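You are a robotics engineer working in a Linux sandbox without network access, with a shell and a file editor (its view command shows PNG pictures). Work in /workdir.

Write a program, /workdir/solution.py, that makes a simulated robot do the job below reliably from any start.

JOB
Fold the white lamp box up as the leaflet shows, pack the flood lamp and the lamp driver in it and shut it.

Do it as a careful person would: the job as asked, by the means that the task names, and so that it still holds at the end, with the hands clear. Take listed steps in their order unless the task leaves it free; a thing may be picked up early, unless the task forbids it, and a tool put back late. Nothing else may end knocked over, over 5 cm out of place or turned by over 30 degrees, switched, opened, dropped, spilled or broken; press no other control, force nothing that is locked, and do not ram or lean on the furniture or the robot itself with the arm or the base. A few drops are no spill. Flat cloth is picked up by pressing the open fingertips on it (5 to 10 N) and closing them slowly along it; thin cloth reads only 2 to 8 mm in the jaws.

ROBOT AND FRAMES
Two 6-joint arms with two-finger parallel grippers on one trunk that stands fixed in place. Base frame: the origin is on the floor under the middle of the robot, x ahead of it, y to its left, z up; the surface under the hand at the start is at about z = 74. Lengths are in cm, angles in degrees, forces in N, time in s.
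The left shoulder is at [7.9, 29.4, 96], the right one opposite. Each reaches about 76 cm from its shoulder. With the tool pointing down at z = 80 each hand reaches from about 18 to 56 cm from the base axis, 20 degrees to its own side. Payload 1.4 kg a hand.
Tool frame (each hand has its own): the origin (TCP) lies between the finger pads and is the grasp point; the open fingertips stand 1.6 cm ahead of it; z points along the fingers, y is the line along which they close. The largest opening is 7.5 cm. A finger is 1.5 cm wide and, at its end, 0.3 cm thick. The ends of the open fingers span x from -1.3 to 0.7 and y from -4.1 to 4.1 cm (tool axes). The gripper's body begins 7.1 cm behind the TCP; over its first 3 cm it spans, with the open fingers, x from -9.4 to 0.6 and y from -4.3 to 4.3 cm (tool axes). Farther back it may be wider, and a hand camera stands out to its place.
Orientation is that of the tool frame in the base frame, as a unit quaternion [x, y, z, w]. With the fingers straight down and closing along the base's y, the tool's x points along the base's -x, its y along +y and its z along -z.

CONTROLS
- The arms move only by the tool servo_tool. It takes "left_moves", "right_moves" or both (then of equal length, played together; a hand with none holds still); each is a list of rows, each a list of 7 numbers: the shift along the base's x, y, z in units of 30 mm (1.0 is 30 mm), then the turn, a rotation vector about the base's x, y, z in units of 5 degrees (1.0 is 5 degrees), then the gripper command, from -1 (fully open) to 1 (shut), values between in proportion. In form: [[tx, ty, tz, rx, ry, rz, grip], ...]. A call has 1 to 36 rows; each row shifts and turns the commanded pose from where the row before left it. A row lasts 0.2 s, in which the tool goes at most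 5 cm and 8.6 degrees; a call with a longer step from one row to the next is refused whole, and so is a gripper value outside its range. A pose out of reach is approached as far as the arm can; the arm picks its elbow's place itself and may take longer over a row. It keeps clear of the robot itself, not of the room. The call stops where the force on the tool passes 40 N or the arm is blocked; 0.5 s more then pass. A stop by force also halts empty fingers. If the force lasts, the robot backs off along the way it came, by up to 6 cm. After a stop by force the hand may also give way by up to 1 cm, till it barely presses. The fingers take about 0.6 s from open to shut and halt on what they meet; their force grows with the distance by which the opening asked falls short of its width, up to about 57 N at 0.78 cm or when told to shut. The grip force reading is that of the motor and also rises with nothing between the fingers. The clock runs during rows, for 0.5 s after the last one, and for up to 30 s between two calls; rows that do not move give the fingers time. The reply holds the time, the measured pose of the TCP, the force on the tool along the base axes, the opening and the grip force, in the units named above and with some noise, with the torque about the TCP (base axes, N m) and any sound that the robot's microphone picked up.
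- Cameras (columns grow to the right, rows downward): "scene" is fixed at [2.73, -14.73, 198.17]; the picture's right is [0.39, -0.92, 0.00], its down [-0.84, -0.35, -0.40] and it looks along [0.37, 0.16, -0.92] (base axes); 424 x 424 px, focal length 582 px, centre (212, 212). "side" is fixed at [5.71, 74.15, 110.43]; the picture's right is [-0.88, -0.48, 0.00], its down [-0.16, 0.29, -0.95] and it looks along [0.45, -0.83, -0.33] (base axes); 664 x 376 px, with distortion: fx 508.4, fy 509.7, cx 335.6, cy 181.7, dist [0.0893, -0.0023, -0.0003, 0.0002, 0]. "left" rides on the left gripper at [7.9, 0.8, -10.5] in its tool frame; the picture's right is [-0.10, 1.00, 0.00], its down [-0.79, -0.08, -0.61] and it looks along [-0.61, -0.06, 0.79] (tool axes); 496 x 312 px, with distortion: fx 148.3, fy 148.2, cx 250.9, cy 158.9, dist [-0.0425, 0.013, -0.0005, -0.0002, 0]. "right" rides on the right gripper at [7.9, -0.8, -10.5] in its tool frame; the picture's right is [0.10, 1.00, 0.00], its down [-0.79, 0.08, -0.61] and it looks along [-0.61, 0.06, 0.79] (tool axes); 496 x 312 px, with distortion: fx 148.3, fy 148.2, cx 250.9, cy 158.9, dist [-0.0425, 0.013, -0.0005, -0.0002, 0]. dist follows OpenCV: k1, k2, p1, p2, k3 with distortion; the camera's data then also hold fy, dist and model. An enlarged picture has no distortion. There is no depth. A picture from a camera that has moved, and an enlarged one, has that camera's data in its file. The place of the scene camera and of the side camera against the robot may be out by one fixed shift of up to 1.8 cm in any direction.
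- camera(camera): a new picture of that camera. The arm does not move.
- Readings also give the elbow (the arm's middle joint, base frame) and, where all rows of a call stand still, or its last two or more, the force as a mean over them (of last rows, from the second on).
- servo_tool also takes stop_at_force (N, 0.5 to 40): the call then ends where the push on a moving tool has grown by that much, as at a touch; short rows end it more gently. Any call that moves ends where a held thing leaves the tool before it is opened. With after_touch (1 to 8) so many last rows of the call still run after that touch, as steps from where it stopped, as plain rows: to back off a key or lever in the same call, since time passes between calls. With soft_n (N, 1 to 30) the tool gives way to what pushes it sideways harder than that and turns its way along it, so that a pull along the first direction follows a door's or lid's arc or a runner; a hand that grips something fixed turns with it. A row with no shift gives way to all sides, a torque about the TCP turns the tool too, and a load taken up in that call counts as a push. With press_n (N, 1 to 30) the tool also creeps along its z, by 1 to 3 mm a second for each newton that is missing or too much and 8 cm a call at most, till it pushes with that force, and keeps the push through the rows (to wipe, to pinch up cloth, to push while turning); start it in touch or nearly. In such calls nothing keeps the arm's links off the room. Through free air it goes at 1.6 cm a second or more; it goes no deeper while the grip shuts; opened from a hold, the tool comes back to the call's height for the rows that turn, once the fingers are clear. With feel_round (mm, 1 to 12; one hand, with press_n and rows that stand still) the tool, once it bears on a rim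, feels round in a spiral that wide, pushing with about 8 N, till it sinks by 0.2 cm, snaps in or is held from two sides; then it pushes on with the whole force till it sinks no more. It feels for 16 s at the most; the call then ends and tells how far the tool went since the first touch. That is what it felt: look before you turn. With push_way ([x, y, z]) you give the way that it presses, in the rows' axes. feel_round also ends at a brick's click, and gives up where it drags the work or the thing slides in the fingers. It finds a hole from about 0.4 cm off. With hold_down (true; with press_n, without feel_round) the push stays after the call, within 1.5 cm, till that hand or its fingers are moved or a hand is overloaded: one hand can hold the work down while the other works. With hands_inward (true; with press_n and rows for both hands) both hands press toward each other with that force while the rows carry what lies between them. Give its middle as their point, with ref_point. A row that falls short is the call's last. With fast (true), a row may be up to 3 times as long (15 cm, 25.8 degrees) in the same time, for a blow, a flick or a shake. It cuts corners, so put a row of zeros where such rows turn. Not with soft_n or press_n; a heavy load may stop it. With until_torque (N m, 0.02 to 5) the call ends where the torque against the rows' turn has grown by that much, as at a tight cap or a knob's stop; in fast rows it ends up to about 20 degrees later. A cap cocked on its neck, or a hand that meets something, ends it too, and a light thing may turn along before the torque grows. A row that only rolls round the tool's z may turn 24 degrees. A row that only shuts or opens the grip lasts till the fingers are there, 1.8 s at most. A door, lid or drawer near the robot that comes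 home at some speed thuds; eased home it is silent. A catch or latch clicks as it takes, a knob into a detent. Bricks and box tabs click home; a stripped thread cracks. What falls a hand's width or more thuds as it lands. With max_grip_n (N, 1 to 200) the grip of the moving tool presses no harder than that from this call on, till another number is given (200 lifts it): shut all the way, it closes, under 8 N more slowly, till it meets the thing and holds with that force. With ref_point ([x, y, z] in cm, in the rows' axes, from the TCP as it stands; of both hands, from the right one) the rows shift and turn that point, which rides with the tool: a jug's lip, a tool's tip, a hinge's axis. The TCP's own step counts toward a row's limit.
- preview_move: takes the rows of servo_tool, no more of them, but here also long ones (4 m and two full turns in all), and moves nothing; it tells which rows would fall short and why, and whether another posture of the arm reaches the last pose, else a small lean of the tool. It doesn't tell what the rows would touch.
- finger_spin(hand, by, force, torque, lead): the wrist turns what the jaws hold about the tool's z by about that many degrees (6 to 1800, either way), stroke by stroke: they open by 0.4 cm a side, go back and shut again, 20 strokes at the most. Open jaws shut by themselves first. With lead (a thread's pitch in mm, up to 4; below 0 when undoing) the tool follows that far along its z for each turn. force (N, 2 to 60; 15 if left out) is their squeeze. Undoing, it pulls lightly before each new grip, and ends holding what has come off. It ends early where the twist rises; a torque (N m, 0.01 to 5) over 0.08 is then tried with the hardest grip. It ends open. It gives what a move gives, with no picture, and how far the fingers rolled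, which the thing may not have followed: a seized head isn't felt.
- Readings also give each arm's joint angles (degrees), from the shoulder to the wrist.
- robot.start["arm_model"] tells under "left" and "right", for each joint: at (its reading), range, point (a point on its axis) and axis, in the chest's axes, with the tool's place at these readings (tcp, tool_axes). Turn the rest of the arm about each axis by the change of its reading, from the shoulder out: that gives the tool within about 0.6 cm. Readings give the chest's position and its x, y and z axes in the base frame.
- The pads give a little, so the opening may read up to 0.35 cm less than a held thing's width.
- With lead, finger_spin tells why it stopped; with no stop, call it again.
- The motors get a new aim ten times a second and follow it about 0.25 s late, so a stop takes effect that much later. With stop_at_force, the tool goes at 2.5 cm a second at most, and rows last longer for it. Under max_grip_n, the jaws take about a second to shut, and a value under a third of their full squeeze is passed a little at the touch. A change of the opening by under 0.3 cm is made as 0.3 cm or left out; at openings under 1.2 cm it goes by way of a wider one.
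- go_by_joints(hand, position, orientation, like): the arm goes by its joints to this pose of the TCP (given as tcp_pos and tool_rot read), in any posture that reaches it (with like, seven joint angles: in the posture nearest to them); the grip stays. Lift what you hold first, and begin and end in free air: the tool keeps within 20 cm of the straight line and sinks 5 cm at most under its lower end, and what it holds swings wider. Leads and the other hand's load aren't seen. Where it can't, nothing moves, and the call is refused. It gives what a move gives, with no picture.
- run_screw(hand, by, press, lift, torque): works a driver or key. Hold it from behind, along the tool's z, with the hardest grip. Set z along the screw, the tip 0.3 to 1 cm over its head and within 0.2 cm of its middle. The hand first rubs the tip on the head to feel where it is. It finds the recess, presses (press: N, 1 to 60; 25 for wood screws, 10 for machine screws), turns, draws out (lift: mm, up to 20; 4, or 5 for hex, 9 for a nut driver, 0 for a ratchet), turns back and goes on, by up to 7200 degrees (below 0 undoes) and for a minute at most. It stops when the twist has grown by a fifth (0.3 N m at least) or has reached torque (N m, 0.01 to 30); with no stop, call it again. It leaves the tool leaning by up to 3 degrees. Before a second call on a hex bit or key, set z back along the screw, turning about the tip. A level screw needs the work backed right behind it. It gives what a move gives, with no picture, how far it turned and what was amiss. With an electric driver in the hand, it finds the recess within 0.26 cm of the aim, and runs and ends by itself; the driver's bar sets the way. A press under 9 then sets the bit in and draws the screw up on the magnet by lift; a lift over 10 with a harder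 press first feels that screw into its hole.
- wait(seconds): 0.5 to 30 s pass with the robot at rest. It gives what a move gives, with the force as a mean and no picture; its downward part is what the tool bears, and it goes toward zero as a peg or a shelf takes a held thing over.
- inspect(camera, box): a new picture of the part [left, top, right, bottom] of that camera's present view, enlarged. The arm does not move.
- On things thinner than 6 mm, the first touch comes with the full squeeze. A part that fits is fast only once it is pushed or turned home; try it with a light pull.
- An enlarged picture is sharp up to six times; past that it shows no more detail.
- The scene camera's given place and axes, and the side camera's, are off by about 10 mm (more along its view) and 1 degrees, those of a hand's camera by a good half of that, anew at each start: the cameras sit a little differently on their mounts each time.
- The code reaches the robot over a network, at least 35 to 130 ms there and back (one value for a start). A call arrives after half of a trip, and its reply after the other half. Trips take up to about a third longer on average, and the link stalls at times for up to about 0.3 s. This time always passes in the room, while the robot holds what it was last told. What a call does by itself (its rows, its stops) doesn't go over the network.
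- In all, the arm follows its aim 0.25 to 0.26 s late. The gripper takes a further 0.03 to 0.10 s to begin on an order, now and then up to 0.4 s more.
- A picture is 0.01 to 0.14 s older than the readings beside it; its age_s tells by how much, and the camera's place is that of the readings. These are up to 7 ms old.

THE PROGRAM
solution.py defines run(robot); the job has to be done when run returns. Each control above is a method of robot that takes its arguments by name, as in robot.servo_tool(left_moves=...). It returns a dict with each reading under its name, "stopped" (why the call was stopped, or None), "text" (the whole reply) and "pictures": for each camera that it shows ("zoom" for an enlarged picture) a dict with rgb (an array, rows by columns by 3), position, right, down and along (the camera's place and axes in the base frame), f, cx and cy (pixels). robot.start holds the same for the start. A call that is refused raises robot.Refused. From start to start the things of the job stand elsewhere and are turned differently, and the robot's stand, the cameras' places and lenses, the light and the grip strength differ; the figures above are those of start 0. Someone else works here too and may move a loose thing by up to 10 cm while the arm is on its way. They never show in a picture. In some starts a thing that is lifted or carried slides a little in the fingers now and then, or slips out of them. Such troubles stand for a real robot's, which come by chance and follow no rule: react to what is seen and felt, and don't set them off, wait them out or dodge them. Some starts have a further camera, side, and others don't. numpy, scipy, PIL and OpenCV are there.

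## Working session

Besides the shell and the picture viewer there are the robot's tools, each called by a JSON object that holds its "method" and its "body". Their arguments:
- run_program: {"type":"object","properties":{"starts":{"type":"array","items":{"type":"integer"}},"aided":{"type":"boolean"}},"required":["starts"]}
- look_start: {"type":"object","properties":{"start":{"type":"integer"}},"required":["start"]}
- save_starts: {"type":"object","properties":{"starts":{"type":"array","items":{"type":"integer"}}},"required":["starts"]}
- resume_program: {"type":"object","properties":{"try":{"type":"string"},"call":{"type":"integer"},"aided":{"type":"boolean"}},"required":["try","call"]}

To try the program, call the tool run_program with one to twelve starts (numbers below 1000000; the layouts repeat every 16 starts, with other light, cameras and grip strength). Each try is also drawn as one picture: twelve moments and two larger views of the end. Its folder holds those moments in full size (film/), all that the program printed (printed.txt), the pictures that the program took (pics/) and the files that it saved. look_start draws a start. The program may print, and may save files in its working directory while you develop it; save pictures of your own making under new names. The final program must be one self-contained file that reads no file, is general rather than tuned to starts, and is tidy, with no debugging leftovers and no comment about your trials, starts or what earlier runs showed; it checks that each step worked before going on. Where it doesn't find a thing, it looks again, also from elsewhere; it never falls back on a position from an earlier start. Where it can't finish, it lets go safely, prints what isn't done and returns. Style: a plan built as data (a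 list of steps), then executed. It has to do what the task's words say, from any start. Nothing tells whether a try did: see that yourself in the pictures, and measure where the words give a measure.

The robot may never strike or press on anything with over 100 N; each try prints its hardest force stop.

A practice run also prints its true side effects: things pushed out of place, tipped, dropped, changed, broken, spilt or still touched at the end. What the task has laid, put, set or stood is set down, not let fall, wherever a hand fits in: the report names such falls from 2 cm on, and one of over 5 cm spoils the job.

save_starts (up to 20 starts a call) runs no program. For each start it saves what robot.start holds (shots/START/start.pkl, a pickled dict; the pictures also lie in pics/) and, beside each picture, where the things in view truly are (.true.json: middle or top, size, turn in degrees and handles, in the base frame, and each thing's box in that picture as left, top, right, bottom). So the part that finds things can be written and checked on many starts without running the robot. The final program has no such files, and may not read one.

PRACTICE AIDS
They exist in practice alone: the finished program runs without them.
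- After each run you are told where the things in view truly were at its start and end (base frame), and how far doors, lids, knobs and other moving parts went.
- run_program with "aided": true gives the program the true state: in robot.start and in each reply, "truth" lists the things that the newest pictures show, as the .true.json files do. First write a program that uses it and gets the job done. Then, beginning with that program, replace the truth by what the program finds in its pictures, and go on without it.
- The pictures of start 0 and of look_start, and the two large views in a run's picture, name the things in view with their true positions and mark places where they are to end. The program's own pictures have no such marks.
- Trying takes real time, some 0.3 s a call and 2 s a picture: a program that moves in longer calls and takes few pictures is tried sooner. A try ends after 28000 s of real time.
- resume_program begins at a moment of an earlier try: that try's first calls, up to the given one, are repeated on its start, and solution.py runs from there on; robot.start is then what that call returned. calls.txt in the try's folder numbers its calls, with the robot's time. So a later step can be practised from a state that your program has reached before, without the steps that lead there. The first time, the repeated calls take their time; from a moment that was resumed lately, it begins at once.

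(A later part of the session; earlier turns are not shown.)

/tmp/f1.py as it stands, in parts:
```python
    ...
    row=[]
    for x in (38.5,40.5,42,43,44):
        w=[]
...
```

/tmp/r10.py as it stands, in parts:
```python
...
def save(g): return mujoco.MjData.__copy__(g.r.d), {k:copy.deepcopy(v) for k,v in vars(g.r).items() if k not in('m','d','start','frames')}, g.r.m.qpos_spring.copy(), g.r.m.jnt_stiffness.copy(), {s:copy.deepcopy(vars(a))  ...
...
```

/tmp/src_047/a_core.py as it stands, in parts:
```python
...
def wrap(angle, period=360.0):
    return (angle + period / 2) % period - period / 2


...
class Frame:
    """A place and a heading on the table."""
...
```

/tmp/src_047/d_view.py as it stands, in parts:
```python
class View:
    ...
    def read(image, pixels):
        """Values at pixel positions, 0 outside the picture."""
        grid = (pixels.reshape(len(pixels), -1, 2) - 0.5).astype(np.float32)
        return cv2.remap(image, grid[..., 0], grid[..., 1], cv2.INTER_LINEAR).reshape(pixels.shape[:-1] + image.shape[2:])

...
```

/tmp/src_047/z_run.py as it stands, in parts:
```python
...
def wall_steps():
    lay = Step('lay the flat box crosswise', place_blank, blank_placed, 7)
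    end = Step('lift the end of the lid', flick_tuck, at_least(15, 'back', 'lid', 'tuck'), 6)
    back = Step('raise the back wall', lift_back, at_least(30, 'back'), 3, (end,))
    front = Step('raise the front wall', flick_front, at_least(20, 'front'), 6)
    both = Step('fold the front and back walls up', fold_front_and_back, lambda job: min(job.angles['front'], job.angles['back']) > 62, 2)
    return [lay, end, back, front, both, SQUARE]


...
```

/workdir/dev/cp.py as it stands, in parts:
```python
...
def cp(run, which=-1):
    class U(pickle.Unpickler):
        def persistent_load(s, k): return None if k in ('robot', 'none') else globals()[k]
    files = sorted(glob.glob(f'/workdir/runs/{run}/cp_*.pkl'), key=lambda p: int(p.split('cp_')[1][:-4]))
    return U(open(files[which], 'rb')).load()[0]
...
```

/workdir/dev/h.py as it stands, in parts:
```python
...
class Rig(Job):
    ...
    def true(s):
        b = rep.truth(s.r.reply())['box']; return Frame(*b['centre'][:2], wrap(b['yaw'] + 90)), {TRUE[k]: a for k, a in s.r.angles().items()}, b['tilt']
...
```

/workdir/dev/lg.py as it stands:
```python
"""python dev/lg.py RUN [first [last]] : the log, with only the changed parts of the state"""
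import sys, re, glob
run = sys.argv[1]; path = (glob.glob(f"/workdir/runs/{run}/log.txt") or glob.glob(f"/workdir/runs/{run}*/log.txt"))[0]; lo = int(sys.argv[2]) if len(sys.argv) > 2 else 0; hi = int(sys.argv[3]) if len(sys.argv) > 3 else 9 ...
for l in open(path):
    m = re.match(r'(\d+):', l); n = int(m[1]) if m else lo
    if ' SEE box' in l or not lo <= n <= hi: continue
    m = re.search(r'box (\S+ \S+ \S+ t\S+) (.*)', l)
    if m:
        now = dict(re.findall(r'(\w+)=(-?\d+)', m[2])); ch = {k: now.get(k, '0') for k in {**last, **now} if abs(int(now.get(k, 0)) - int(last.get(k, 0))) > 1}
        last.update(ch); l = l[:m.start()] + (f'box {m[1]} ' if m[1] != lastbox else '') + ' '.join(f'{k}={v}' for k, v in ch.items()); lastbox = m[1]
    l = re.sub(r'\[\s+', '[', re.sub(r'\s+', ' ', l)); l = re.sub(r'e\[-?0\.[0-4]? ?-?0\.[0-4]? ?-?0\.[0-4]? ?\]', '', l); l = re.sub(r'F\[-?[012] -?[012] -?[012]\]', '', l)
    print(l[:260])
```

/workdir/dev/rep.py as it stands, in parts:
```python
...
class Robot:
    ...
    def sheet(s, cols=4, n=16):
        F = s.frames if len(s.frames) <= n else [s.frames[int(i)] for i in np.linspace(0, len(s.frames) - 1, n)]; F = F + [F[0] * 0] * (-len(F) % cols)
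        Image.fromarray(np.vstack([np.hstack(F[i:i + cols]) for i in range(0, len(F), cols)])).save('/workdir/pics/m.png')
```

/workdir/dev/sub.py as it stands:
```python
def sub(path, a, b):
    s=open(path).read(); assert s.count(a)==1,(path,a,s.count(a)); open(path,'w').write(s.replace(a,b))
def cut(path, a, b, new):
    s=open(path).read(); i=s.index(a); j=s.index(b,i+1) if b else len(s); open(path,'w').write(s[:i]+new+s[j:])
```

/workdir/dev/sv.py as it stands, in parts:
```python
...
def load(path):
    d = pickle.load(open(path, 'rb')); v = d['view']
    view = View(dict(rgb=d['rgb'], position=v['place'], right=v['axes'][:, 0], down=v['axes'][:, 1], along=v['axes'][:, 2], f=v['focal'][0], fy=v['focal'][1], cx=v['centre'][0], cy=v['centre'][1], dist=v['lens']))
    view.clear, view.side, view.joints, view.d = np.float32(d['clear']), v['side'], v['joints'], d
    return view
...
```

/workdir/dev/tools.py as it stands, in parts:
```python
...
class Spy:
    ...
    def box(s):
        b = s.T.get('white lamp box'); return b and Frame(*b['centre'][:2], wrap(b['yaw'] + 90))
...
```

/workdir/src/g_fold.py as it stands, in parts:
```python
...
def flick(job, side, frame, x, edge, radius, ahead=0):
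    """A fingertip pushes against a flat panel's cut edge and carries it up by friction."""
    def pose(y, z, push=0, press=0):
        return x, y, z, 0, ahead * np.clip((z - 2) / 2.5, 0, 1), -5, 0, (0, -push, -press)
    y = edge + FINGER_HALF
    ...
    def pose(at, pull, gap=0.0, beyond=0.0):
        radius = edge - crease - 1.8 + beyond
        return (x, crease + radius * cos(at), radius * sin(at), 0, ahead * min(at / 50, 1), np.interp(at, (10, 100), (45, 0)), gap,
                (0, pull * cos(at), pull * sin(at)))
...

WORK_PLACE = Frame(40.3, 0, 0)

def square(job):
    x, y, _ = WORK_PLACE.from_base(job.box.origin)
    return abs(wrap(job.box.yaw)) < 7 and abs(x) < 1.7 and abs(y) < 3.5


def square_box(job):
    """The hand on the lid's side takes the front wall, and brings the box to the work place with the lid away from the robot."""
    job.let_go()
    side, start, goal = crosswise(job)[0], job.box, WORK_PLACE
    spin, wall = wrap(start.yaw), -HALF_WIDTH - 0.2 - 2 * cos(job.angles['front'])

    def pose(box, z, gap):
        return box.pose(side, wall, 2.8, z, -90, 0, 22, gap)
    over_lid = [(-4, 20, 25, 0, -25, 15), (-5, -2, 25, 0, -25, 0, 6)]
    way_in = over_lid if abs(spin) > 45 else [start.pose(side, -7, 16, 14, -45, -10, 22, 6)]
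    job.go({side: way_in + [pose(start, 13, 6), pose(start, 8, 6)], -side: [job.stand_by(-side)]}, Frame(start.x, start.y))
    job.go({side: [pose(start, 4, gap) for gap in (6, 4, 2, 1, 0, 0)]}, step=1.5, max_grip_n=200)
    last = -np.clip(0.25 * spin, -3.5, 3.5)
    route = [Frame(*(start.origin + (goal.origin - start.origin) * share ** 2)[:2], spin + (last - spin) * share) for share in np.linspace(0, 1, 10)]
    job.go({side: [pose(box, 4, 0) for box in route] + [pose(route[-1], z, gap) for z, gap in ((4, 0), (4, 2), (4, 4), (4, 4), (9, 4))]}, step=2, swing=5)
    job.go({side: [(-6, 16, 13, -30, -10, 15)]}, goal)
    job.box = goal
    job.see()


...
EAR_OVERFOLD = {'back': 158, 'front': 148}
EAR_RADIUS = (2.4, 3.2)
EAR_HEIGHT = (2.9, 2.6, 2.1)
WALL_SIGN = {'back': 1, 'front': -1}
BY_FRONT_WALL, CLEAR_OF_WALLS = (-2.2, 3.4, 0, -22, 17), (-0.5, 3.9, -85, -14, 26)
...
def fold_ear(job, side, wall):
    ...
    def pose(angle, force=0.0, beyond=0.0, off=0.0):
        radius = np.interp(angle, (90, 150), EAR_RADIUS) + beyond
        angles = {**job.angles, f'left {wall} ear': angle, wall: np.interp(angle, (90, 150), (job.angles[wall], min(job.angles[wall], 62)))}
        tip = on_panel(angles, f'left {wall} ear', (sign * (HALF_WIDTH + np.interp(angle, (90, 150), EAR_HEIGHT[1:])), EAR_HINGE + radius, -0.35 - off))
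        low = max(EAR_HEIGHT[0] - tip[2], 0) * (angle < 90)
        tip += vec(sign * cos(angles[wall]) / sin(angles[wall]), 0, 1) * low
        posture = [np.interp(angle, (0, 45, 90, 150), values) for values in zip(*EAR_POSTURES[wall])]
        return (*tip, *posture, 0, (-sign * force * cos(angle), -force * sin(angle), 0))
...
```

```bash
cd /workdir; python - <<'E'
exec(open('dev/sub.py').read())
sub('src/g_fold.py',"EAR_HEIGHT = (2.9, 2.6, 2.1)\n","")
sub('src/g_fold.py',"EAR_RADIUS = (2.4, 3.2)\n","")
sub('src/g_fold.py',"np.interp(angle, (90, 150), EAR_HEIGHT[1:])","1.8")
sub('src/g_fold.py',"max(EAR_HEIGHT[0] - tip[2], 0)","max(1.9 - tip[2], 0)")
sub('src/g_fold.py',"np.interp(angle, (90, 150), EAR_RADIUS)","np.interp(angle, (90, 150), (2.45, 3.2))")
E
for s in 0 3 6 8 9 11 13 15; do echo "== $s"; python dev/lg.py 047_start$s | awk '/DO 6 /{f=1} /DO 7 /{f=0} f' | cut -c1-190 | grep -E "SAW|l\[-1[0-2]\.|l\[-[4-7]\.[0-9] +-?[23]|r\[-1[0-2]\.|r\[-[4-7]\.[0-9] +-?[23]|TEXT|front=" ; done 2>&1 | head -150
```

```text
== 0
69:101s SAW (34.3,-3.4,86.8) err -0.2 0.2 0.1 0.002/0.83 
70:103s r[-12.4 -2.4 0.9] 
71:105s r[-12.6 -2.4 -0.3]F[1 0 13] 
72:108s r[-10.6 -2.8 0.1]e[0.4 1. 0.1]F[-3 -11 2] box 34.8 -3.1 87 t0 back=40 front=2
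73:110s r[-5.4 -2.9 5. ]e[0.4 0.9 0.1] box 34.9 -2.9 88 t0 front=29
76:112s SAW (34.5,-2.9,87.8) err -0.2 -0.1 -0.9 0.001/0.63 
== 3
66:96s SAW (34.7,-3.3,88.9) err 0.0 0.1 0.3 0.001/0.86 
67:99s r[-12.4 -2.4 1. ] 
68:101s r[-12.4 -2.5 -0.3]F[1 0 11] 
69:104s r[-10.8 -3.1 -0.1]e[0.6 0.8 -0.1]F[-1 -12 0] 
70:106s r[-5.6 -2.6 4.9]e[0.1 0.7 -0. ] box 33.8 -3.3 89 t0 front=10
77:115s SAW (34.5,-3.2,88.8) err -0.2 0.0 0.1 0.027/0.44! 0.000/0.86 
82:127s SAW (34.8,-3.2,88.9) err 0.1 0.0 0.2 0.001/0.83 
83:130s r[-12.6 -2.2 1.1] 
84:132s r[-12.5 -2.5 -0.3]F[1 0 12] 
85:134s r[-10.9 -2.7 -0. ]e[0.3 0.6 -0. ]F[-1 -13 3] front=12
86:137s r[-6.3 -2.9 5.4]e[0.4 0. 0.5]F[-1 -3 2] front=79
87:139s r[-14.1 -2.5 4.9]e[-0. -0.5 -0.1] front=40
89:139s SAW (34.6,-3.6,89.2) err -0.1 -0.4 0.5 0.001/0.79 
== 6
58:87s SAW (33.5,-2.6,87.6) err -0.0 0.0 -0.1 0.001/0.86 
59:89s r[-12.5 -1.9 0.8]e[-0.6 0.1 -0.2] 
60:91s r[-12.4 -2.2 -0.3]F[-1 0 10] 
61:94s r[-10.8 -2.5 0.1]e[0.1 0.8 0.1]F[-2 -13 1] box 34.4 -2.5 88 t0 front=2
62:96s r[-6.4 -2.9 5.8]e[0.4 -0.1 0.8]F[0 -3 3] front=76
63:98s r[-13.8 -2.7 4.8] front=36
65:98s SAW (33.4,-2.5,88.3) err -0.1 0.1 0.6 0.001/0.71 
== 8
92:157s SAW (34.0,-2.6,89.2) err -0.0 0.2 -0.9 0.001/0.87 
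93:160s r[-12.5 -2.6 0.9] 
94:162s r[-12.4 -2.7 -0.3]F[0 -2 12] 
95:165s r[-10.6 -3. -0.1]e[0.5 1. -0.1]F[-2 -10 1] box 33.5 -2.3 90 t0 back=41
96:167s r[-5.6 -2.7 4.7]e[0.2 0.8 -0.2] box 33.5 -2.0 91 t0 front=9
103:176s SAW (34.0,-1.9,90.4) err -0.2 0.2 -0.7 0.046/0.35! 0.000/0.81 
108:191s SAW (34.2,-1.9,90.5) err 0.0 0.2 -0.5 back+8 0.001/0.85 
109:193s r[-12.5 -2.5 0.8] 
110:195s r[-12.4 -2.7 -0.3]F[0 -1 11] 
111:198s r[-11. -2.9 0.1]e[0.4 0.6 0.1]F[-2 -13 1] box 33.5 -1.9 91 t0 front=12
112:201s r[-6.4 -2.9 5.4]F[-1 -3 2] front=79
113:202s r[-14. -2.6 4.9] front=40
115:202s SAW (34.1,-2.1,90.6) err -0.0 -0.1 -0.4 0.005/0.80 
== 9
57:80s SAW (35.0,-3.7,85.2) err -0.1 0.1 0.1 0.001/0.82 
58:83s r[-12.6 -2.3 1. ] 
59:85s r[-12.6 -2.5 -0.4]F[1 0 10] 
60:87s r[-10.5 -3.2 0.2]e[0.8 1. 0.2]F[-1 -12 1] box 35.8 -3.1 87 t0 back=40 front=3
61:90s r[-5.5 -2.6 4.8]e[0.2 0.8 -0.1] box 35.8 -3.0 87 t0 front=8
68:99s SAW (35.0,-2.8,86.5) err -0.3 0.3 0.4 0.038/0.26! 0.000/0.80 
73:112s SAW (35.2,-2.9,86.8) err -0.1 0.3 0.6 0.002/0.81 
74:114s r[-12.6 -2.4 0.7] 
75:116s r[-12.5 -2.6 -0.4]F[2 0 12] box 35.8 -2.9 87 t0 
76:118s r[-10.6 -3.1 0.2]e[0.7 0.9 0.2]F[-2 -13 3] box 35.9 -2.3 88 t0 front=11
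77:121s r[-6.5 -3.5 5.6]e[0.9 -0.2 0.6]F[0 -4 2] box 36.0 -2.0 89 t0 front=70
78:123s r[-14. -2.4 4.8] front=37
80:123s SAW (35.3,-2.3,87.9) err -0.2 -0.2 -0.3 0.001/0.70 
== 11
69:101s SAW (34.3,-2.4,82.4) err -0.1 -0.0 -0.2 0.002/0.86 
70:103s r[-12.6 -2.5 1. ] 
71:105s r[-12.5 -2.7 -0.3]F[0 0 11] 
72:108s r[-10.3 -3. -0. ]e[0.7 1.2 -0. ]F[-3 -11 1] box 35.4 -2.0 82 t0 back=41
73:111s r[-5.3 -3.1 5.2]e[0.7 0.9 0.2] box 35.4 -1.7 82 t0 front=28
76:112s SAW (34.3,-1.9,83.9) err -0.3 -0.3 0.2 0.001/0.67 
== 13
70:101s SAW (34.7,3.3,-86.0) err -0.2 -0.0 -0.2 0.001/0.85 
71:103s l[-12.5 2.7 1.1] 
72:105s l[-12.6 2.5 -0.3]F[0 1 11] 
73:108s l[-10.2 3.2 0.4]e[0.8 -1.4 0.4]F[-2 11 0] box 36.1 2.1 -88 t0 back=40 front=4
74:110s TEXT the left forearm leant on something, up to 10 N | stopped in row 10 (right hand): the arm was blocked (forearm on the other arm); the commanded pose is now the measured one 
75:112s r[2.2 0.4 -0.1]e[-0.1 -0.6 -0.3]F[1 1 16] box 36.1 2.0 -88 t0 front=7
75:112s l[-5.5 3. 5.2] 
82:120s SAW (34.8,2.2,-87.4) err -0.3 -0.2 0.4 0.090/0.18! 0.000/0.80 
87:133s SAW (34.9,2.2,-87.6) err -0.2 -0.1 0.3 0.001/0.83 
88:135s l[-12.6 2.4 0.7] 
89:137s l[-12.5 2.5 -0.3]F[1 0 12] 
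90:140s l[-11.2 2.8 0.2]F[-1 14 2] box 36.1 1.9 -88 t0 front=9
91:142s l[-6. 2.9 5.2]F[-1 3 2] front=86
92:144s l[-13.9 2.4 4.7] front=42
94:144s SAW (34.7,2.5,-87.9) err -0.3 0.2 -0.1 0.001/0.74 
== 15
59:91s SAW (32.2,3.4,-83.2) err 0.0 -0.1 0.3 0.001/0.81 
60:94s l[-12.5 2.5 1. ] 
61:96s l[-12.4 2.8 -0.3]F[0 1 10] 
62:98s l[-10.6 3.2 0. ]e[0.8 -0.9 0. ]F[-4 13 1] box 31.6 3.0 -84 t0 front=2
63:101s l[-5.5 2.8 4.9]e[0.4 -0.8 -0. ] box 31.7 3.0 -84 t0 front=10
70:110s SAW (32.1,3.3,-83.8) err -0.1 -0.0 -0.3 0.046/0.27! 0.000/0.84 
75:123s SAW (32.2,3.3,-83.6) err -0.1 -0.1 -0.1 0.001/0.79 
76:126s l[-12.6 2.6 1. ] 
77:128s l[-12.5 2.8 -0.3]F[-1 0 11] 
78:131s l[-10.8 3.2 0.2]e[0.8 -0.7 0.2]F[-2 14 2] front=12
79:133s l[-6.1 3.5 5.9]e[1.1 -0.2 0.9]F[0 3 4] front=79
80:135s l[-13.7 2.7 5.1] front=40
82:135s SAW (32.0,3.6,-83.6) err -0.3 0.2 -0.1 0.001/0.76 
```

```bash
cd /workdir; for s in 0 6 9 15; do echo "== $s"; python dev/lg.py 047_start$s | awk '/DO /{f=0} /DO [0-9]+ set the box square/{f=1; print last} {if ($0 ~ /SAW/) last=$0} f' | cut -c1-170; done
```

```text
== 0
87:148s SAW (34.6,-3.7,82.8) err -0.3 0.1 0.1 0.000/0.83 
87:148s DO 8 set the box square before the robot 
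88:156s l[-5.5 3.2 7.6] r[-20.3 0.2 16.1] 
89:159s l[-5.8 2.9 3.8]F[-1 1 3] box 35.0 -4.4 83 t0 back=90 front=90
90:165s l[6.7 0.4 9.2] box 40.1 -0.3 -1 t0 back=87 front=88
91:168s l[19.6 2.9 12.9] 
93:168s SAW (39.8,-0.1,-0.9) err -0.1 0.1 -0.6 0.000/0.92 
93:168s CP after 8 
257:489s SAW (38.3,-0.3,-0.2) err -0.8 -0.1 -0.9 tuck+15 lw+6 rw+5 0.002/0.77 
257:489s DO 29 set the box square before the robot 
258:494s r[-6. -3.4 7.4]e[-0.6 -0.6 -0.6] l[-6.3 24.4 16.1] 
259:497s r[-5.2 -2.9 3.6]F[1 0 3] box 38.5 -0.3 0 t0 
260:501s r[-3.4 -2.4 9. ] box 39.2 -0.1 0 t0 front=91
261:503s r[-4.3 -16.1 12.6]e[-0.4 -0.5 -0.4] 
263:503s SAW (38.6,-0.1,0.7) err -0.4 -0.1 -0.0 tuck+16 lw+7 rw+7 0.000/0.76 
263:503s SAW (38.6,-0.1,0.7) err -0.4 -0.1 -0.0 tuck+16 lw+7 rw+7 0.000/0.76 
263:503s DO 29 set the box square before the robot 
264:508s l[-5.6 3. 7.7] r[-7.3 -24.2 15.8]e[-0.5 -0.4 -0.2] 
265:511s l[-5.2 2.6 3.8]F[-1 0 4] box 38.7 -0.1 1 t0 front=89
266:516s l[-3.4 2.5 9.3]e[0.2 -0.5 0.3] box 39.0 0.0 -1 t0 front=91
267:518s l[-4.2 16.3 12.9] 
269:518s SAW (38.4,0.1,-0.4) err -0.4 -0.0 -0.1 tuck+15 lw+7 rw+6 0.001/0.79 
269:518s SAW (38.4,0.1,-0.4) err -0.4 -0.0 -0.1 tuck+15 lw+7 rw+6 0.001/0.79 
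269:518s DO 29 set the box square before the robot 
270:523s r[-6. -3.4 7.4]e[-0.7 -0.6 -0.6] l[-6.6 24. 16. ] 
271:526s r[-5.3 -2.8 3.6]F[-1 1 3] box 38.5 0.1 -1 t0 front=89
272:530s r[-3.5 -2.7 8.9] box 39.0 -0.1 0 t0 front=91
273:533s r[-4.4 -16.6 12.7] 
275:533s SAW (38.5,-0.0,0.8) err -0.3 -0.1 0.1 tuck+17 lw+6 rw+8 0.000/0.76 
275:533s FAILED 29 fold the left wing in could not set the box square before the robot 
275:533s CP failed 
== 6
76:135s SAW (33.5,-3.8,89.1) err -0.1 -0.0 0.4 0.000/0.84 
76:135s DO 8 set the box square before the robot 
77:142s l[-5.3 2.9 7.7] r[-20.1 1.5 16.1] 
78:145s l[-6. 2.6 3.8] box 34.7 -4.5 88 t0 back=88 front=90
79:153s l[6.6 -1.4 9.5]e[0.2 -0.3 0.5] box 40.6 0.3 -1 t0 back=86 front=87
80:156s l[20.1 -0.4 13. ] 
82:156s SAW (39.8,0.2,-1.3) err 0.1 0.0 0.0 0.000/0.93 
82:156s CP after 8 
238:464s SAW (38.6,0.1,-0.3) err -0.3 -0.0 -0.0 tuck+8 lw+6 0.000/0.76 
238:464s DO 29 set the box square before the robot 
239:469s r[-6.3 -3.4 7.2]e[-1. -0.6 -0.8] l[-6.6 24. 16.2] 
240:472s r[-5.5 -2.7 3.5]e[-0.1 0.1 -0.5]F[0 0 4] box 39.2 0.3 0 t0 
241:476s r[-3.9 -2.7 9.1] box 39.7 0.3 2 t0 back=90
242:478s r[-4.5 -16.7 12.4]e[-0.4 -0.6 -0.6] 
244:478s SAW (38.6,-0.0,1.5) err -0.3 -0.2 -0.3 tuck+9 lw+6 0.000/0.70 
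244:478s SAW (38.6,-0.0,1.5) err -0.3 -0.2 -0.3 tuck+9 lw+6 0.000/0.70 
244:478s DO 29 set the box square before the robot 
245:483s l[-5.8 3.2 7.7]e[-0.5 0.4 -0.3] r[-7.6 -24.2 15.5]e[-0.4 -0.4 -0.5] 
246:486s l[-5.3 2.7 3.8]F[-1 1 3] box 39.5 0.2 1 t0 
247:491s l[-3.5 2.7 9.2] box 40.1 0.2 -1 t0 
248:493s l[-3.9 16.5 13. ] 
250:493s SAW (39.3,0.1,-1.2) err 0.1 0.0 0.0 tuck+9 lw+6 0.000/0.82 
== 9
91:160s SAW (35.5,-3.1,86.4) err -0.3 0.2 0.2 0.000/0.83 
91:160s DO 8 set the box square before the robot 
92:167s l[-5.7 3.2 7.8] r[-21.1 2.2 16. ] 
93:170s l[-6.1 2.9 4. ]F[-2 1 3] box 36.4 -3.8 86 t0 back=89 front=90
94:176s l[5.9 1.1 9.3] box 40.1 -0.2 -1 t0 
95:179s l[19.2 2.5 13.1] 
97:179s SAW (39.6,-0.2,-1.3) err -0.1 0.2 0.6 0.000/0.89 
97:179s CP after 8 
264:524s SAW (38.4,-0.3,-2.9) err -0.7 0.1 -0.0 tuck+12 lw+5 0.000/0.74 
264:524s DO 29 set the box square before the robot 
265:529s r[-6.2 -3.4 7.2]e[-0.9 -0.6 -0.8] l[-7.5 23.8 16.3] 
266:532s r[-5.5 -2.8 3.5]e[-0.2 0.1 -0.5] box 38.7 -0.2 -3 t0 back=90
267:536s r[-3.4 -2.6 8.9] box 39.6 0.0 1 t0 front=91
268:539s r[-3.7 -16.2 12.7] 
270:539s SAW (38.6,-0.1,0.4) err -0.6 0.1 0.3 tuck+14 lw+5 0.000/0.74 
== 15
93:172s SAW (32.3,4.0,-79.4) err -0.3 -0.1 0.1 0.000/0.86 
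93:172s DO 8 set the box square before the robot 
94:180s r[-5.8 -3.1 7.7] l[-19.7 3.4 16.2] 
95:181s TEXT right hand out of reach, approached as far as the arm can: row 3 (row 3: the arm would meet the robot's body; short by 0.6 cm and 0.0 degrees) 
95:181s r[-6.2 -3. 4.5] 
96:182s TEXT right hand out of reach, approached as far as the arm can: row 1 (row 1: the arm would meet the robot's body; short by 0.9 cm and 2.0 degrees) 
96:182s r[-6.2 -2.8 4.6]F[-1 -1 4] box 32.0 4.4 -80 t0 back=90 front=90
97:185s r[21. -2.4 10.5]e[-0.4 -1. -2.5] box 37.8 -19.3 -60 t29 back=80 front=67 lbe=-14 rbe=-16
101:190s l[-8.2 24. 16.2] r[-8.2 -24. 16. ] box 37.0 -16.7 -59 t0 tuck=2 back=76 front=71
103:190s SAW (37.5,-16.4,-59.2) err -0.3 -0.1 -0.7 0.107/0.19! 0.000/0.83 
103:190s SAW (37.5,-16.4,-59.2) err -0.3 -0.1 -0.7 0.107/0.19! 0.000/0.83 
103:190s DO 8 set the box square before the robot 
104:203s r[-6. -3.4 7.8]e[-0.6 -0.3 -0.2] l[-37.4 16.1 16.2] 
105:206s r[-5.9 -2.5 4.1] box 36.7 -15.9 -60 t0 back=78 front=90
106:212s r[-12.9 4.6 9.3] box 39.2 -0.7 1 t0 front=87
107:215s r[-1.8 -2.6 13. ] 
109:215s SAW (39.7,-0.3,1.3) err -0.1 -0.0 -0.3 0.000/0.75 
109:215s CP after 8 
207:435s SAW (38.4,-0.8,-0.2) err -0.2 -0.4 0.3 0.001/0.71 
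207:435s DO 24 set the box square before the robot 
208:441s r[-4.2 -21.5 13.5]e[-0.8 -0.3 -0.5] box 37.9 -0.8 -1 t0 
209:445s r[-6.2 -3.7 7.4]e[-0.9 -0.9 -0.6] l[-7.2 25. 16. ]e[-0.6 0.2 0. ] 
210:449s r[-5.6 -3.3 3.5]e[-0.3 -0.5 -0.5] box 37.3 -0.8 -2 t0 front=90
211:453s r[-3.8 -2.1 8.9] box 38.3 0.0 -1 t0 
212:456s r[-4.7 -15.7 12.6]e[-0.6 -0.5 -0.4] 
214:456s SAW (38.7,0.3,-0.7) err -0.2 -0.1 -0.2 0.000/0.57 
273:555s SAW (38.3,-0.1,0.5) err -0.3 -0.1 -0.0 tuck+9 lw+5 0.000/0.73 
273:555s DO 29 set the box square before the robot 
274:559s l[-5.7 3.2 7.7] r[-6.8 -24.1 15.8] 
275:562s l[-5.2 2.6 4. ]F[0 0 3] box 37.9 -0.4 0 t0 
276:567s l[-3.1 2.5 9.4] box 38.8 -0.4 -1 t0 
277:569s l[-3.9 16.3 13. ] 
279:569s SAW (39.3,0.0,-0.4) err -0.1 0.0 0.1 tuck+7 lw+6 0.000/0.82 
```

```bash
cd /workdir; sed -i 's/for x in (38.5,40.5,42,43,44)/for x in (36.5,37.5,38.5,40.5,41.5,42.5)/' /tmp/f1.py; python /tmp/f1.py
```

```text
 9   16 -1.6  60 |   12 -0.7  53 |    8  0.2  46 |    0  2.1  18 |   -4  3.0  14 |   -8  4.0  14 fold the left back ear in
10    4 -1.6 118 |    6 -0.7 115 |    8  0.2 113 |   13  2.1 107 |   15  3.0 104 |   17  4.0 100 fold the left front ear in
11   16 -1.6  60 |   12 -0.7  53 |    8  0.2  46 |    0  2.1  18 |   -4  3.0  14 |   -8  4.0  14 fold the right back ear in
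12    4 -1.6 118 |    6 -0.7 115 |    8  0.2 113 |   13  2.1 107 |   15  3.0 104 |   17  4.0 100 fold the right front ear in
13    1  8.0 118 |    3  9.0 116 |    5  9.0 114 |    9  9.0 110 |   11  9.0 107 |   12  9.0 105 set the front wall upright
14    9  8.0  50 |    5  9.0  42 |   -1  9.0  31 |  -10  9.0  14 |  -10  9.0  14 |  -14  9.0  14 set the back wall upright
15   31  0.8 108 |   33  1.8 106 |   35  2.8 103 |   39  4.8  97 |   41  5.8  93 |   43  6.8  90 lift the end of the right side wall
16   27  1.4 102 |   29  2.4  98 |   31  3.4  95 |   33  5.5  88 |   31  6.5  85 |   30  7.5  81 raise the right side wall
17   22 -0.7 118 |   25  0.2 116 |   24  0.3 114 |   21  0.5 110 |   18  0.6 107 |   20  1.5 105 crease the top of the right side wall
18   11 -3.2 118 |   14 -2.4 116 |   16 -1.5 114 |   21  0.3 110 |   23  1.2 107 |   25  2.1 105 roll the right side wall over the ears
19   22 -3.6 118 |   25 -2.7 116 |   24 -1.9 114 |   21 -0.1 110 |   18  0.4 107 |   20  0.3 105 lock the right side wall
29   -5  9.0  79 |   -5  9.0  74 |   -5  9.0  70 |   -4  9.0  60 |   -4  9.0  54 |   -4  9.0  47 fold the left wing in
30   -4  9.0  71 |   -4  9.0  67 |   -4  9.0  62 |   -4  9.0  51 |   -4  9.0  43 |   -4  9.0  34 fold the tuck flap
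31   -5  9.0  79 |   -5  9.0  74 |   -5  9.0  70 |   -4  9.0  60 |   -4  9.0  54 |   -4  9.0  47 fold the right wing in
32   13  1.1  64 |   10  2.1  59 |    8  3.1  53 |    0  5.1  37 |   -8  6.1  21 |  -11  7.1  14 shut the lid
```

```bash
cd /workdir; python - <<'E'
exec(open('dev/sub.py').read())
p='src/g_fold.py'
sub(p,"WORK_PLACE = Frame(40.3, 0, 0)","WORK_PLACE = Frame(40, 0, 0)")
sub(p,"    return abs(wrap(job.box.yaw)) < 7 and abs(x) < 1.7 and abs(y) < 3.5","    return abs(wrap(job.box.yaw)) < 7 and (-3.5 if len(job.locked) == 2 else -2) < x < 1.5 and abs(y) < 3.5")
sub(p,'''    last = -np.clip(0.25 * spin, -3.5, 3.5)
    route = [Frame(*(start.origin + (goal.origin - start.origin) * share ** 2)[:2], spin + (last - spin) * share) for share in np.linspace(0, 1, 10)]
''','''    shift = goal.origin - start.origin
    shift, spin_by = shift * (1 + 0.7 / max(np.linalg.norm(shift), 1)), -spin - np.clip(0.25 * spin, -3.5, 3.5)
    route = [Frame(*(start.origin + shift * share ** 2)[:2], spin + spin_by * share) for share in np.linspace(0, 1, 10)]
''')
sub(p,'''and brings the box to the work place with the lid away from the robot."""''','''and brings the box to the work place with the lid away from the robot.

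    The hand goes a little beyond, as the box trails it.
    """''')
sub(p,'''    def pose(y, z, push=0, press=0):
        return x, y, z, 0, ahead * np.clip((z - 2) / 2.5, 0, 1), -5, 0, (0, -push, -press)''','''    def pose(y, z, push=0, press=0):
        return x, y, z, 0, np.interp(z, (2, 4.5), (0, ahead)), np.interp(z, (3, 5), (-5, 5)), 0, (0, -push, -press)''')
sub('src/z_run.py',"blank_placed, 7)","blank_placed, 10)")
E
python dev/lg.py 047_start5 | cut -c1-220 | head -40; ls shots | head -30; python dev/mont.py 2 1.3 1.0 shots/5/pics/*scene.png shots/5/pics/*side.png 2>&1 | tail -1
```

```text
0:0s DO 0 find the flat box 
1:2s l[32.1 16.6 20.2] r[32.1 -17. 20. ] box 37.8 -17.8 43 t0 
4:4s l[41.8 33.1 14.9] r[42. -33.3 14.8] 
7:6s l[42.3 6.4 14.3]e[0.3 -0.6 0.3] r[42.2 -25.1 14.1] 
10:8s l[40.2 4.3 12.7] r[40. -22.2 12.8] 
13:11s l[38.9 3.8 13.1] r[38.9 -22. 13.1] 
15:11s blank (38.6,-17.0,44.6) true (37.8,-17.8,43.0) edge 22.0 goal (34.0,-4.0,88.0) 8 {'ld': ('(56.3,-49.2,77.3)', [54.8, -50.3, 74.9]), 'fl': ('(41.1,30.4,82.7)', [41.4, 29.4, 75.2])} 
15:11s DO 1 set the lamp driver aside 
16:14s r[-7.9 -30.5 10.4]e[-1.9 4.9 1.4]F[-6 14 7] l[24.1 33.7 16.2] 
18:14s DO 1 set the lamp driver aside 
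19:17s l[24. 33.8 16.2] r[-9.7 -0.5 16.2] 
20:18s l[19.3 28.6 20.5]e[0.3 -0.1 0.5] r[-4.4 4.5 20.3] 
23:22s r[-7.8 -30.9 10.4]e[-1.5 4.1 1.4]F[-5 15 6] l[24. 33.9 15.9] 
25:22s DO 1 set the lamp driver aside 
26:25s l[24.1 33.8 15.8] r[-9.8 -0.3 16. ] 
27:26s l[19.1 28.6 20.2] r[-4.7 4.6 20.3] 
30:30s r[-8.2 -30.6 10.5]e[-1.9 4.1 1.5]F[-6 8 4] l[24.2 33.8 16. ] 
32:30s DO 1 set the lamp driver aside 
33:33s l[24.2 33.9 15.8] r[-9.8 -0.4 16.1] 
34:34s l[19.1 28.7 20.5]e[0.1 -0.2 0.5] r[-4.6 4.7 20.3] 
37:37s r[-7.9 -30.7 10.2]e[-1.7 4.2 1.2]F[-6 13 6] l[24.1 33.7 16. ] 
39:37s DO 1 set the lamp driver aside 
40:41s l[24.1 33.8 15.8] r[-9.8 -0.3 15.8] 
41:42s l[19.2 28.4 20.5]e[0.4 -0.3 0.5] r[-4.7 4.7 20.1] 
44:45s r[-8.1 -30.7 10.4]e[-1.9 4. 1.4]F[-5 15 7] l[24.1 33.9 16. ] 
46:45s DO 1 set the lamp driver aside 
47:48s l[24.2 33.9 16. ] r[-9.7 -0.3 16. ] 
48:49s l[19.1 28.6 20.4] r[-4.3 4.7 20.3] 
51:53s r[-8.3 -30.4 10.4]e[-2.1 4.1 1.4]F[-6 15 7] l[24.2 33.8 16. ] 
53:53s FAILED 1 set the lamp driver aside could not set the lamp driver aside 
53:53s CP failed 
0
1
10
11
12
13
14
15
2
3
4
5
6
7
8
9
```

View /workdir/runs/047_start5/film.png

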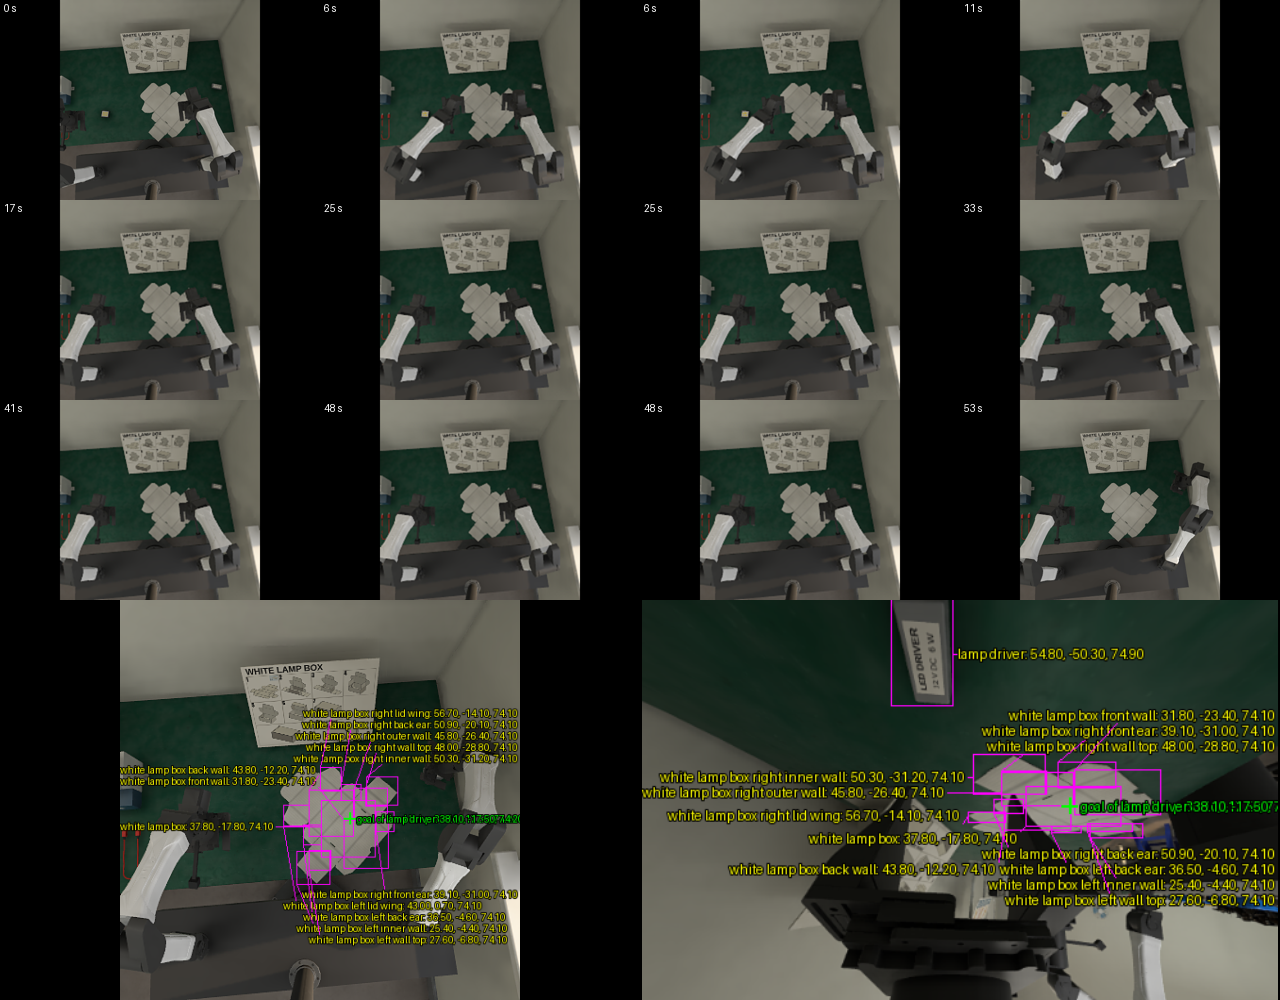

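```bash
cd /workdir; python - <<'E'
import json,glob
for s in range(16):
    T={}
    for f in glob.glob(f'shots/{s}/pics/*.true.json'):
        d=json.load(open(f)); d=d['things'] if isinstance(d,dict) else d
        for x in d: T[x['name']]=x
    print(s,*[f"{n[:9]} {T[n]['centre'][:2]} {T[n]['yaw']:.0f}" for n in ('white lamp box','flood lamp','lamp driver') if n in T], [n for n in T if 'white lamp box' not in n and n not in ('flood lamp','lamp driver')])
E
cat dev/cp.py; ls runs/047_start5/*.pkl runs/047_start11/cp*
```

```text
0 white lam [44.1, 5.0] -27 flood lam [42.2, 34.8] 115 lamp driv [49.5, -24.1] 42 []
1 white lam [42.6, -12.1] -43 flood lam [54.2, 28.6] 172 lamp driv [54.9, -35.1] -62 ['red lead', 'red plug']
2 white lam [36.3, -2.1] -51 flood lam [41.8, 35.8] 142 lamp driv [49.4, -25.0] -168 []
3 white lam [31.5, 3.3] -66 flood lam [40.8, 31.5] 168 lamp driv [44.3, -39.6] -80 []
4 white lam [48.8, -4.7] 88 flood lam [42.3, 21.8] -126 lamp driv [29.7, -39.1] -69 []
5 white lam [37.8, -17.8] -47 flood lam [41.4, 29.4] 81 lamp driv [54.8, -50.3] -106 ['red lead', 'red plug']
6 white lam [36.3, -8.8] -78 flood lam [45.5, 28.2] -37 lamp driv [42.7, -39.7] -148 ['red plug', 'red lead']
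7 white lam [43.9, 7.1] 126 flood lam [33.9, 31.2] -24 lamp driv [35.1, -21.2] -27 []
8 white lam [33.7, -17.4] 57 flood lam [47.3, 19.3] -116 lamp driv [44.1, -36.4] 110 ['red plug', 'red lead']
9 white lam [35.3, -16.3] -21 flood lam [30.5, 33.3] 168 lamp driv [45.9, -33.2] 118 []
10 white lam [24.9, -7.2] -111 flood lam [37.7, 33.8] 85 lamp driv [44.5, -26.8] 81 []
11 white lam [35.3, 7.7] -58 flood lam [22.6, 35.9] 154 lamp driv [29.8, -20.9] -42 []
12 white lam [27.2, -3.7] -135 flood lam [20.9, 25.4] -16 lamp driv [24.5, -43.1] 148 []
13 white lam [43.1, -17.1] -166 flood lam [36.1, 21.7] 57 lamp driv [56.2, -45.1] -107 []
14 white lam [36.7, -0.6] -124 flood lam [47.8, 21.9] 70 lamp driv [35.5, -28.2] 165 ['red lead', 'red plug']
15 white lam [36.9, -1.8] -116 flood lam [42.6, 28.4] -130 lamp driv [55.9, -32.1] -120 []
exec(open('/workdir/dev/sv.py').read().split("if __name__")[0])
from PIL import Image
def cp(run, which=-1):
    class U(pickle.Unpickler):
        def persistent_load(s, k): return None if k in ('robot', 'none') else globals()[k]
    files = sorted(glob.glob(f'/workdir/runs/{run}/cp_*.pkl'), key=lambda p: int(p.split('cp_')[1][:-4]))
    return U(open(files[which], 'rb')).load()[0]
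def pic(job, path, side, gap=7.5):
    d = json.load(open(path[:-4] + '.json')); d['rgb'] = np.asarray(Image.open(path).convert('RGB')); view = View(d); cam = job.eyes.cameras[side]
    view.side, view.joints = side, cam.joints(view); job.eyes.place(view); job.arms[side].gap = gap; job.eyes.mask(view, job.arms[side], False); return view
runs/047_start11/cp_124.pkl
runs/047_start11/cp_180.pkl
runs/047_start11/cp_220.pkl
runs/047_start11/cp_278.pkl
runs/047_start11/cp_45.pkl
runs/047_start11/cp_93.pkl
runs/047_start5/cp_53.pkl
runs/047_start5/joints.pkl
```

```bash
cd /workdir; export OMP_NUM_THREADS=1; cat > /tmp/t1.py <<'E'
exec(open('/workdir/dev/cp.py').read())
ims=[]
for s in (5,13,12,15,11,9,0,8):
    job=cp(f'047_start{s}',0); t=job.table
    im=np.dstack([np.clip(t.room*20,0,255),t.bare*120,t.bare*60]).astype(np.uint8)[::-1,::-1]
    im=cv2.resize(im,None,fx=3,fy=3,interpolation=cv2.INTER_NEAREST)
    cv2.putText(im,str(s),(4,14),0,.5,(255,255,0))
    for y in (-60,-50,50): cv2.line(im,(int((66-y)*3),0),(int((66-y)*3),270),(255,255,255),1)
    ims.append(im)
    print(s,[(x,-66+int(np.argmax(t.bare[x]))) for x in (25,30,40,50,56,62)])
Image.fromarray(np.vstack([np.hstack(ims[i:i+4]) for i in (0,4)])).save('pics/m.png')
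E
python /tmp/t1.py
```

```text
5 [(25, -49), (30, -51), (40, -56), (50, -56), (56, -56), (62, -55)]
13 [(25, -50), (30, -54), (40, -57), (50, -57), (56, -57), (62, -56)]
12 [(25, -53), (30, -57), (40, -57), (50, -57), (56, -57), (62, -57)]
15 [(25, -48), (30, -50), (40, -66), (50, -66), (56, -66), (62, -66)]
11 [(25, -47), (30, -47), (40, -47), (50, -46), (56, -46), (62, -46)]
9 [(25, -52), (30, -52), (40, -52), (50, -52), (56, -52), (62, -52)]
0 [(25, -45), (30, -46), (40, -47), (50, -47), (56, -46), (62, -46)]
8 [(25, -57), (30, -58), (40, -66), (50, -66), (56, -66), (62, -66)]
```

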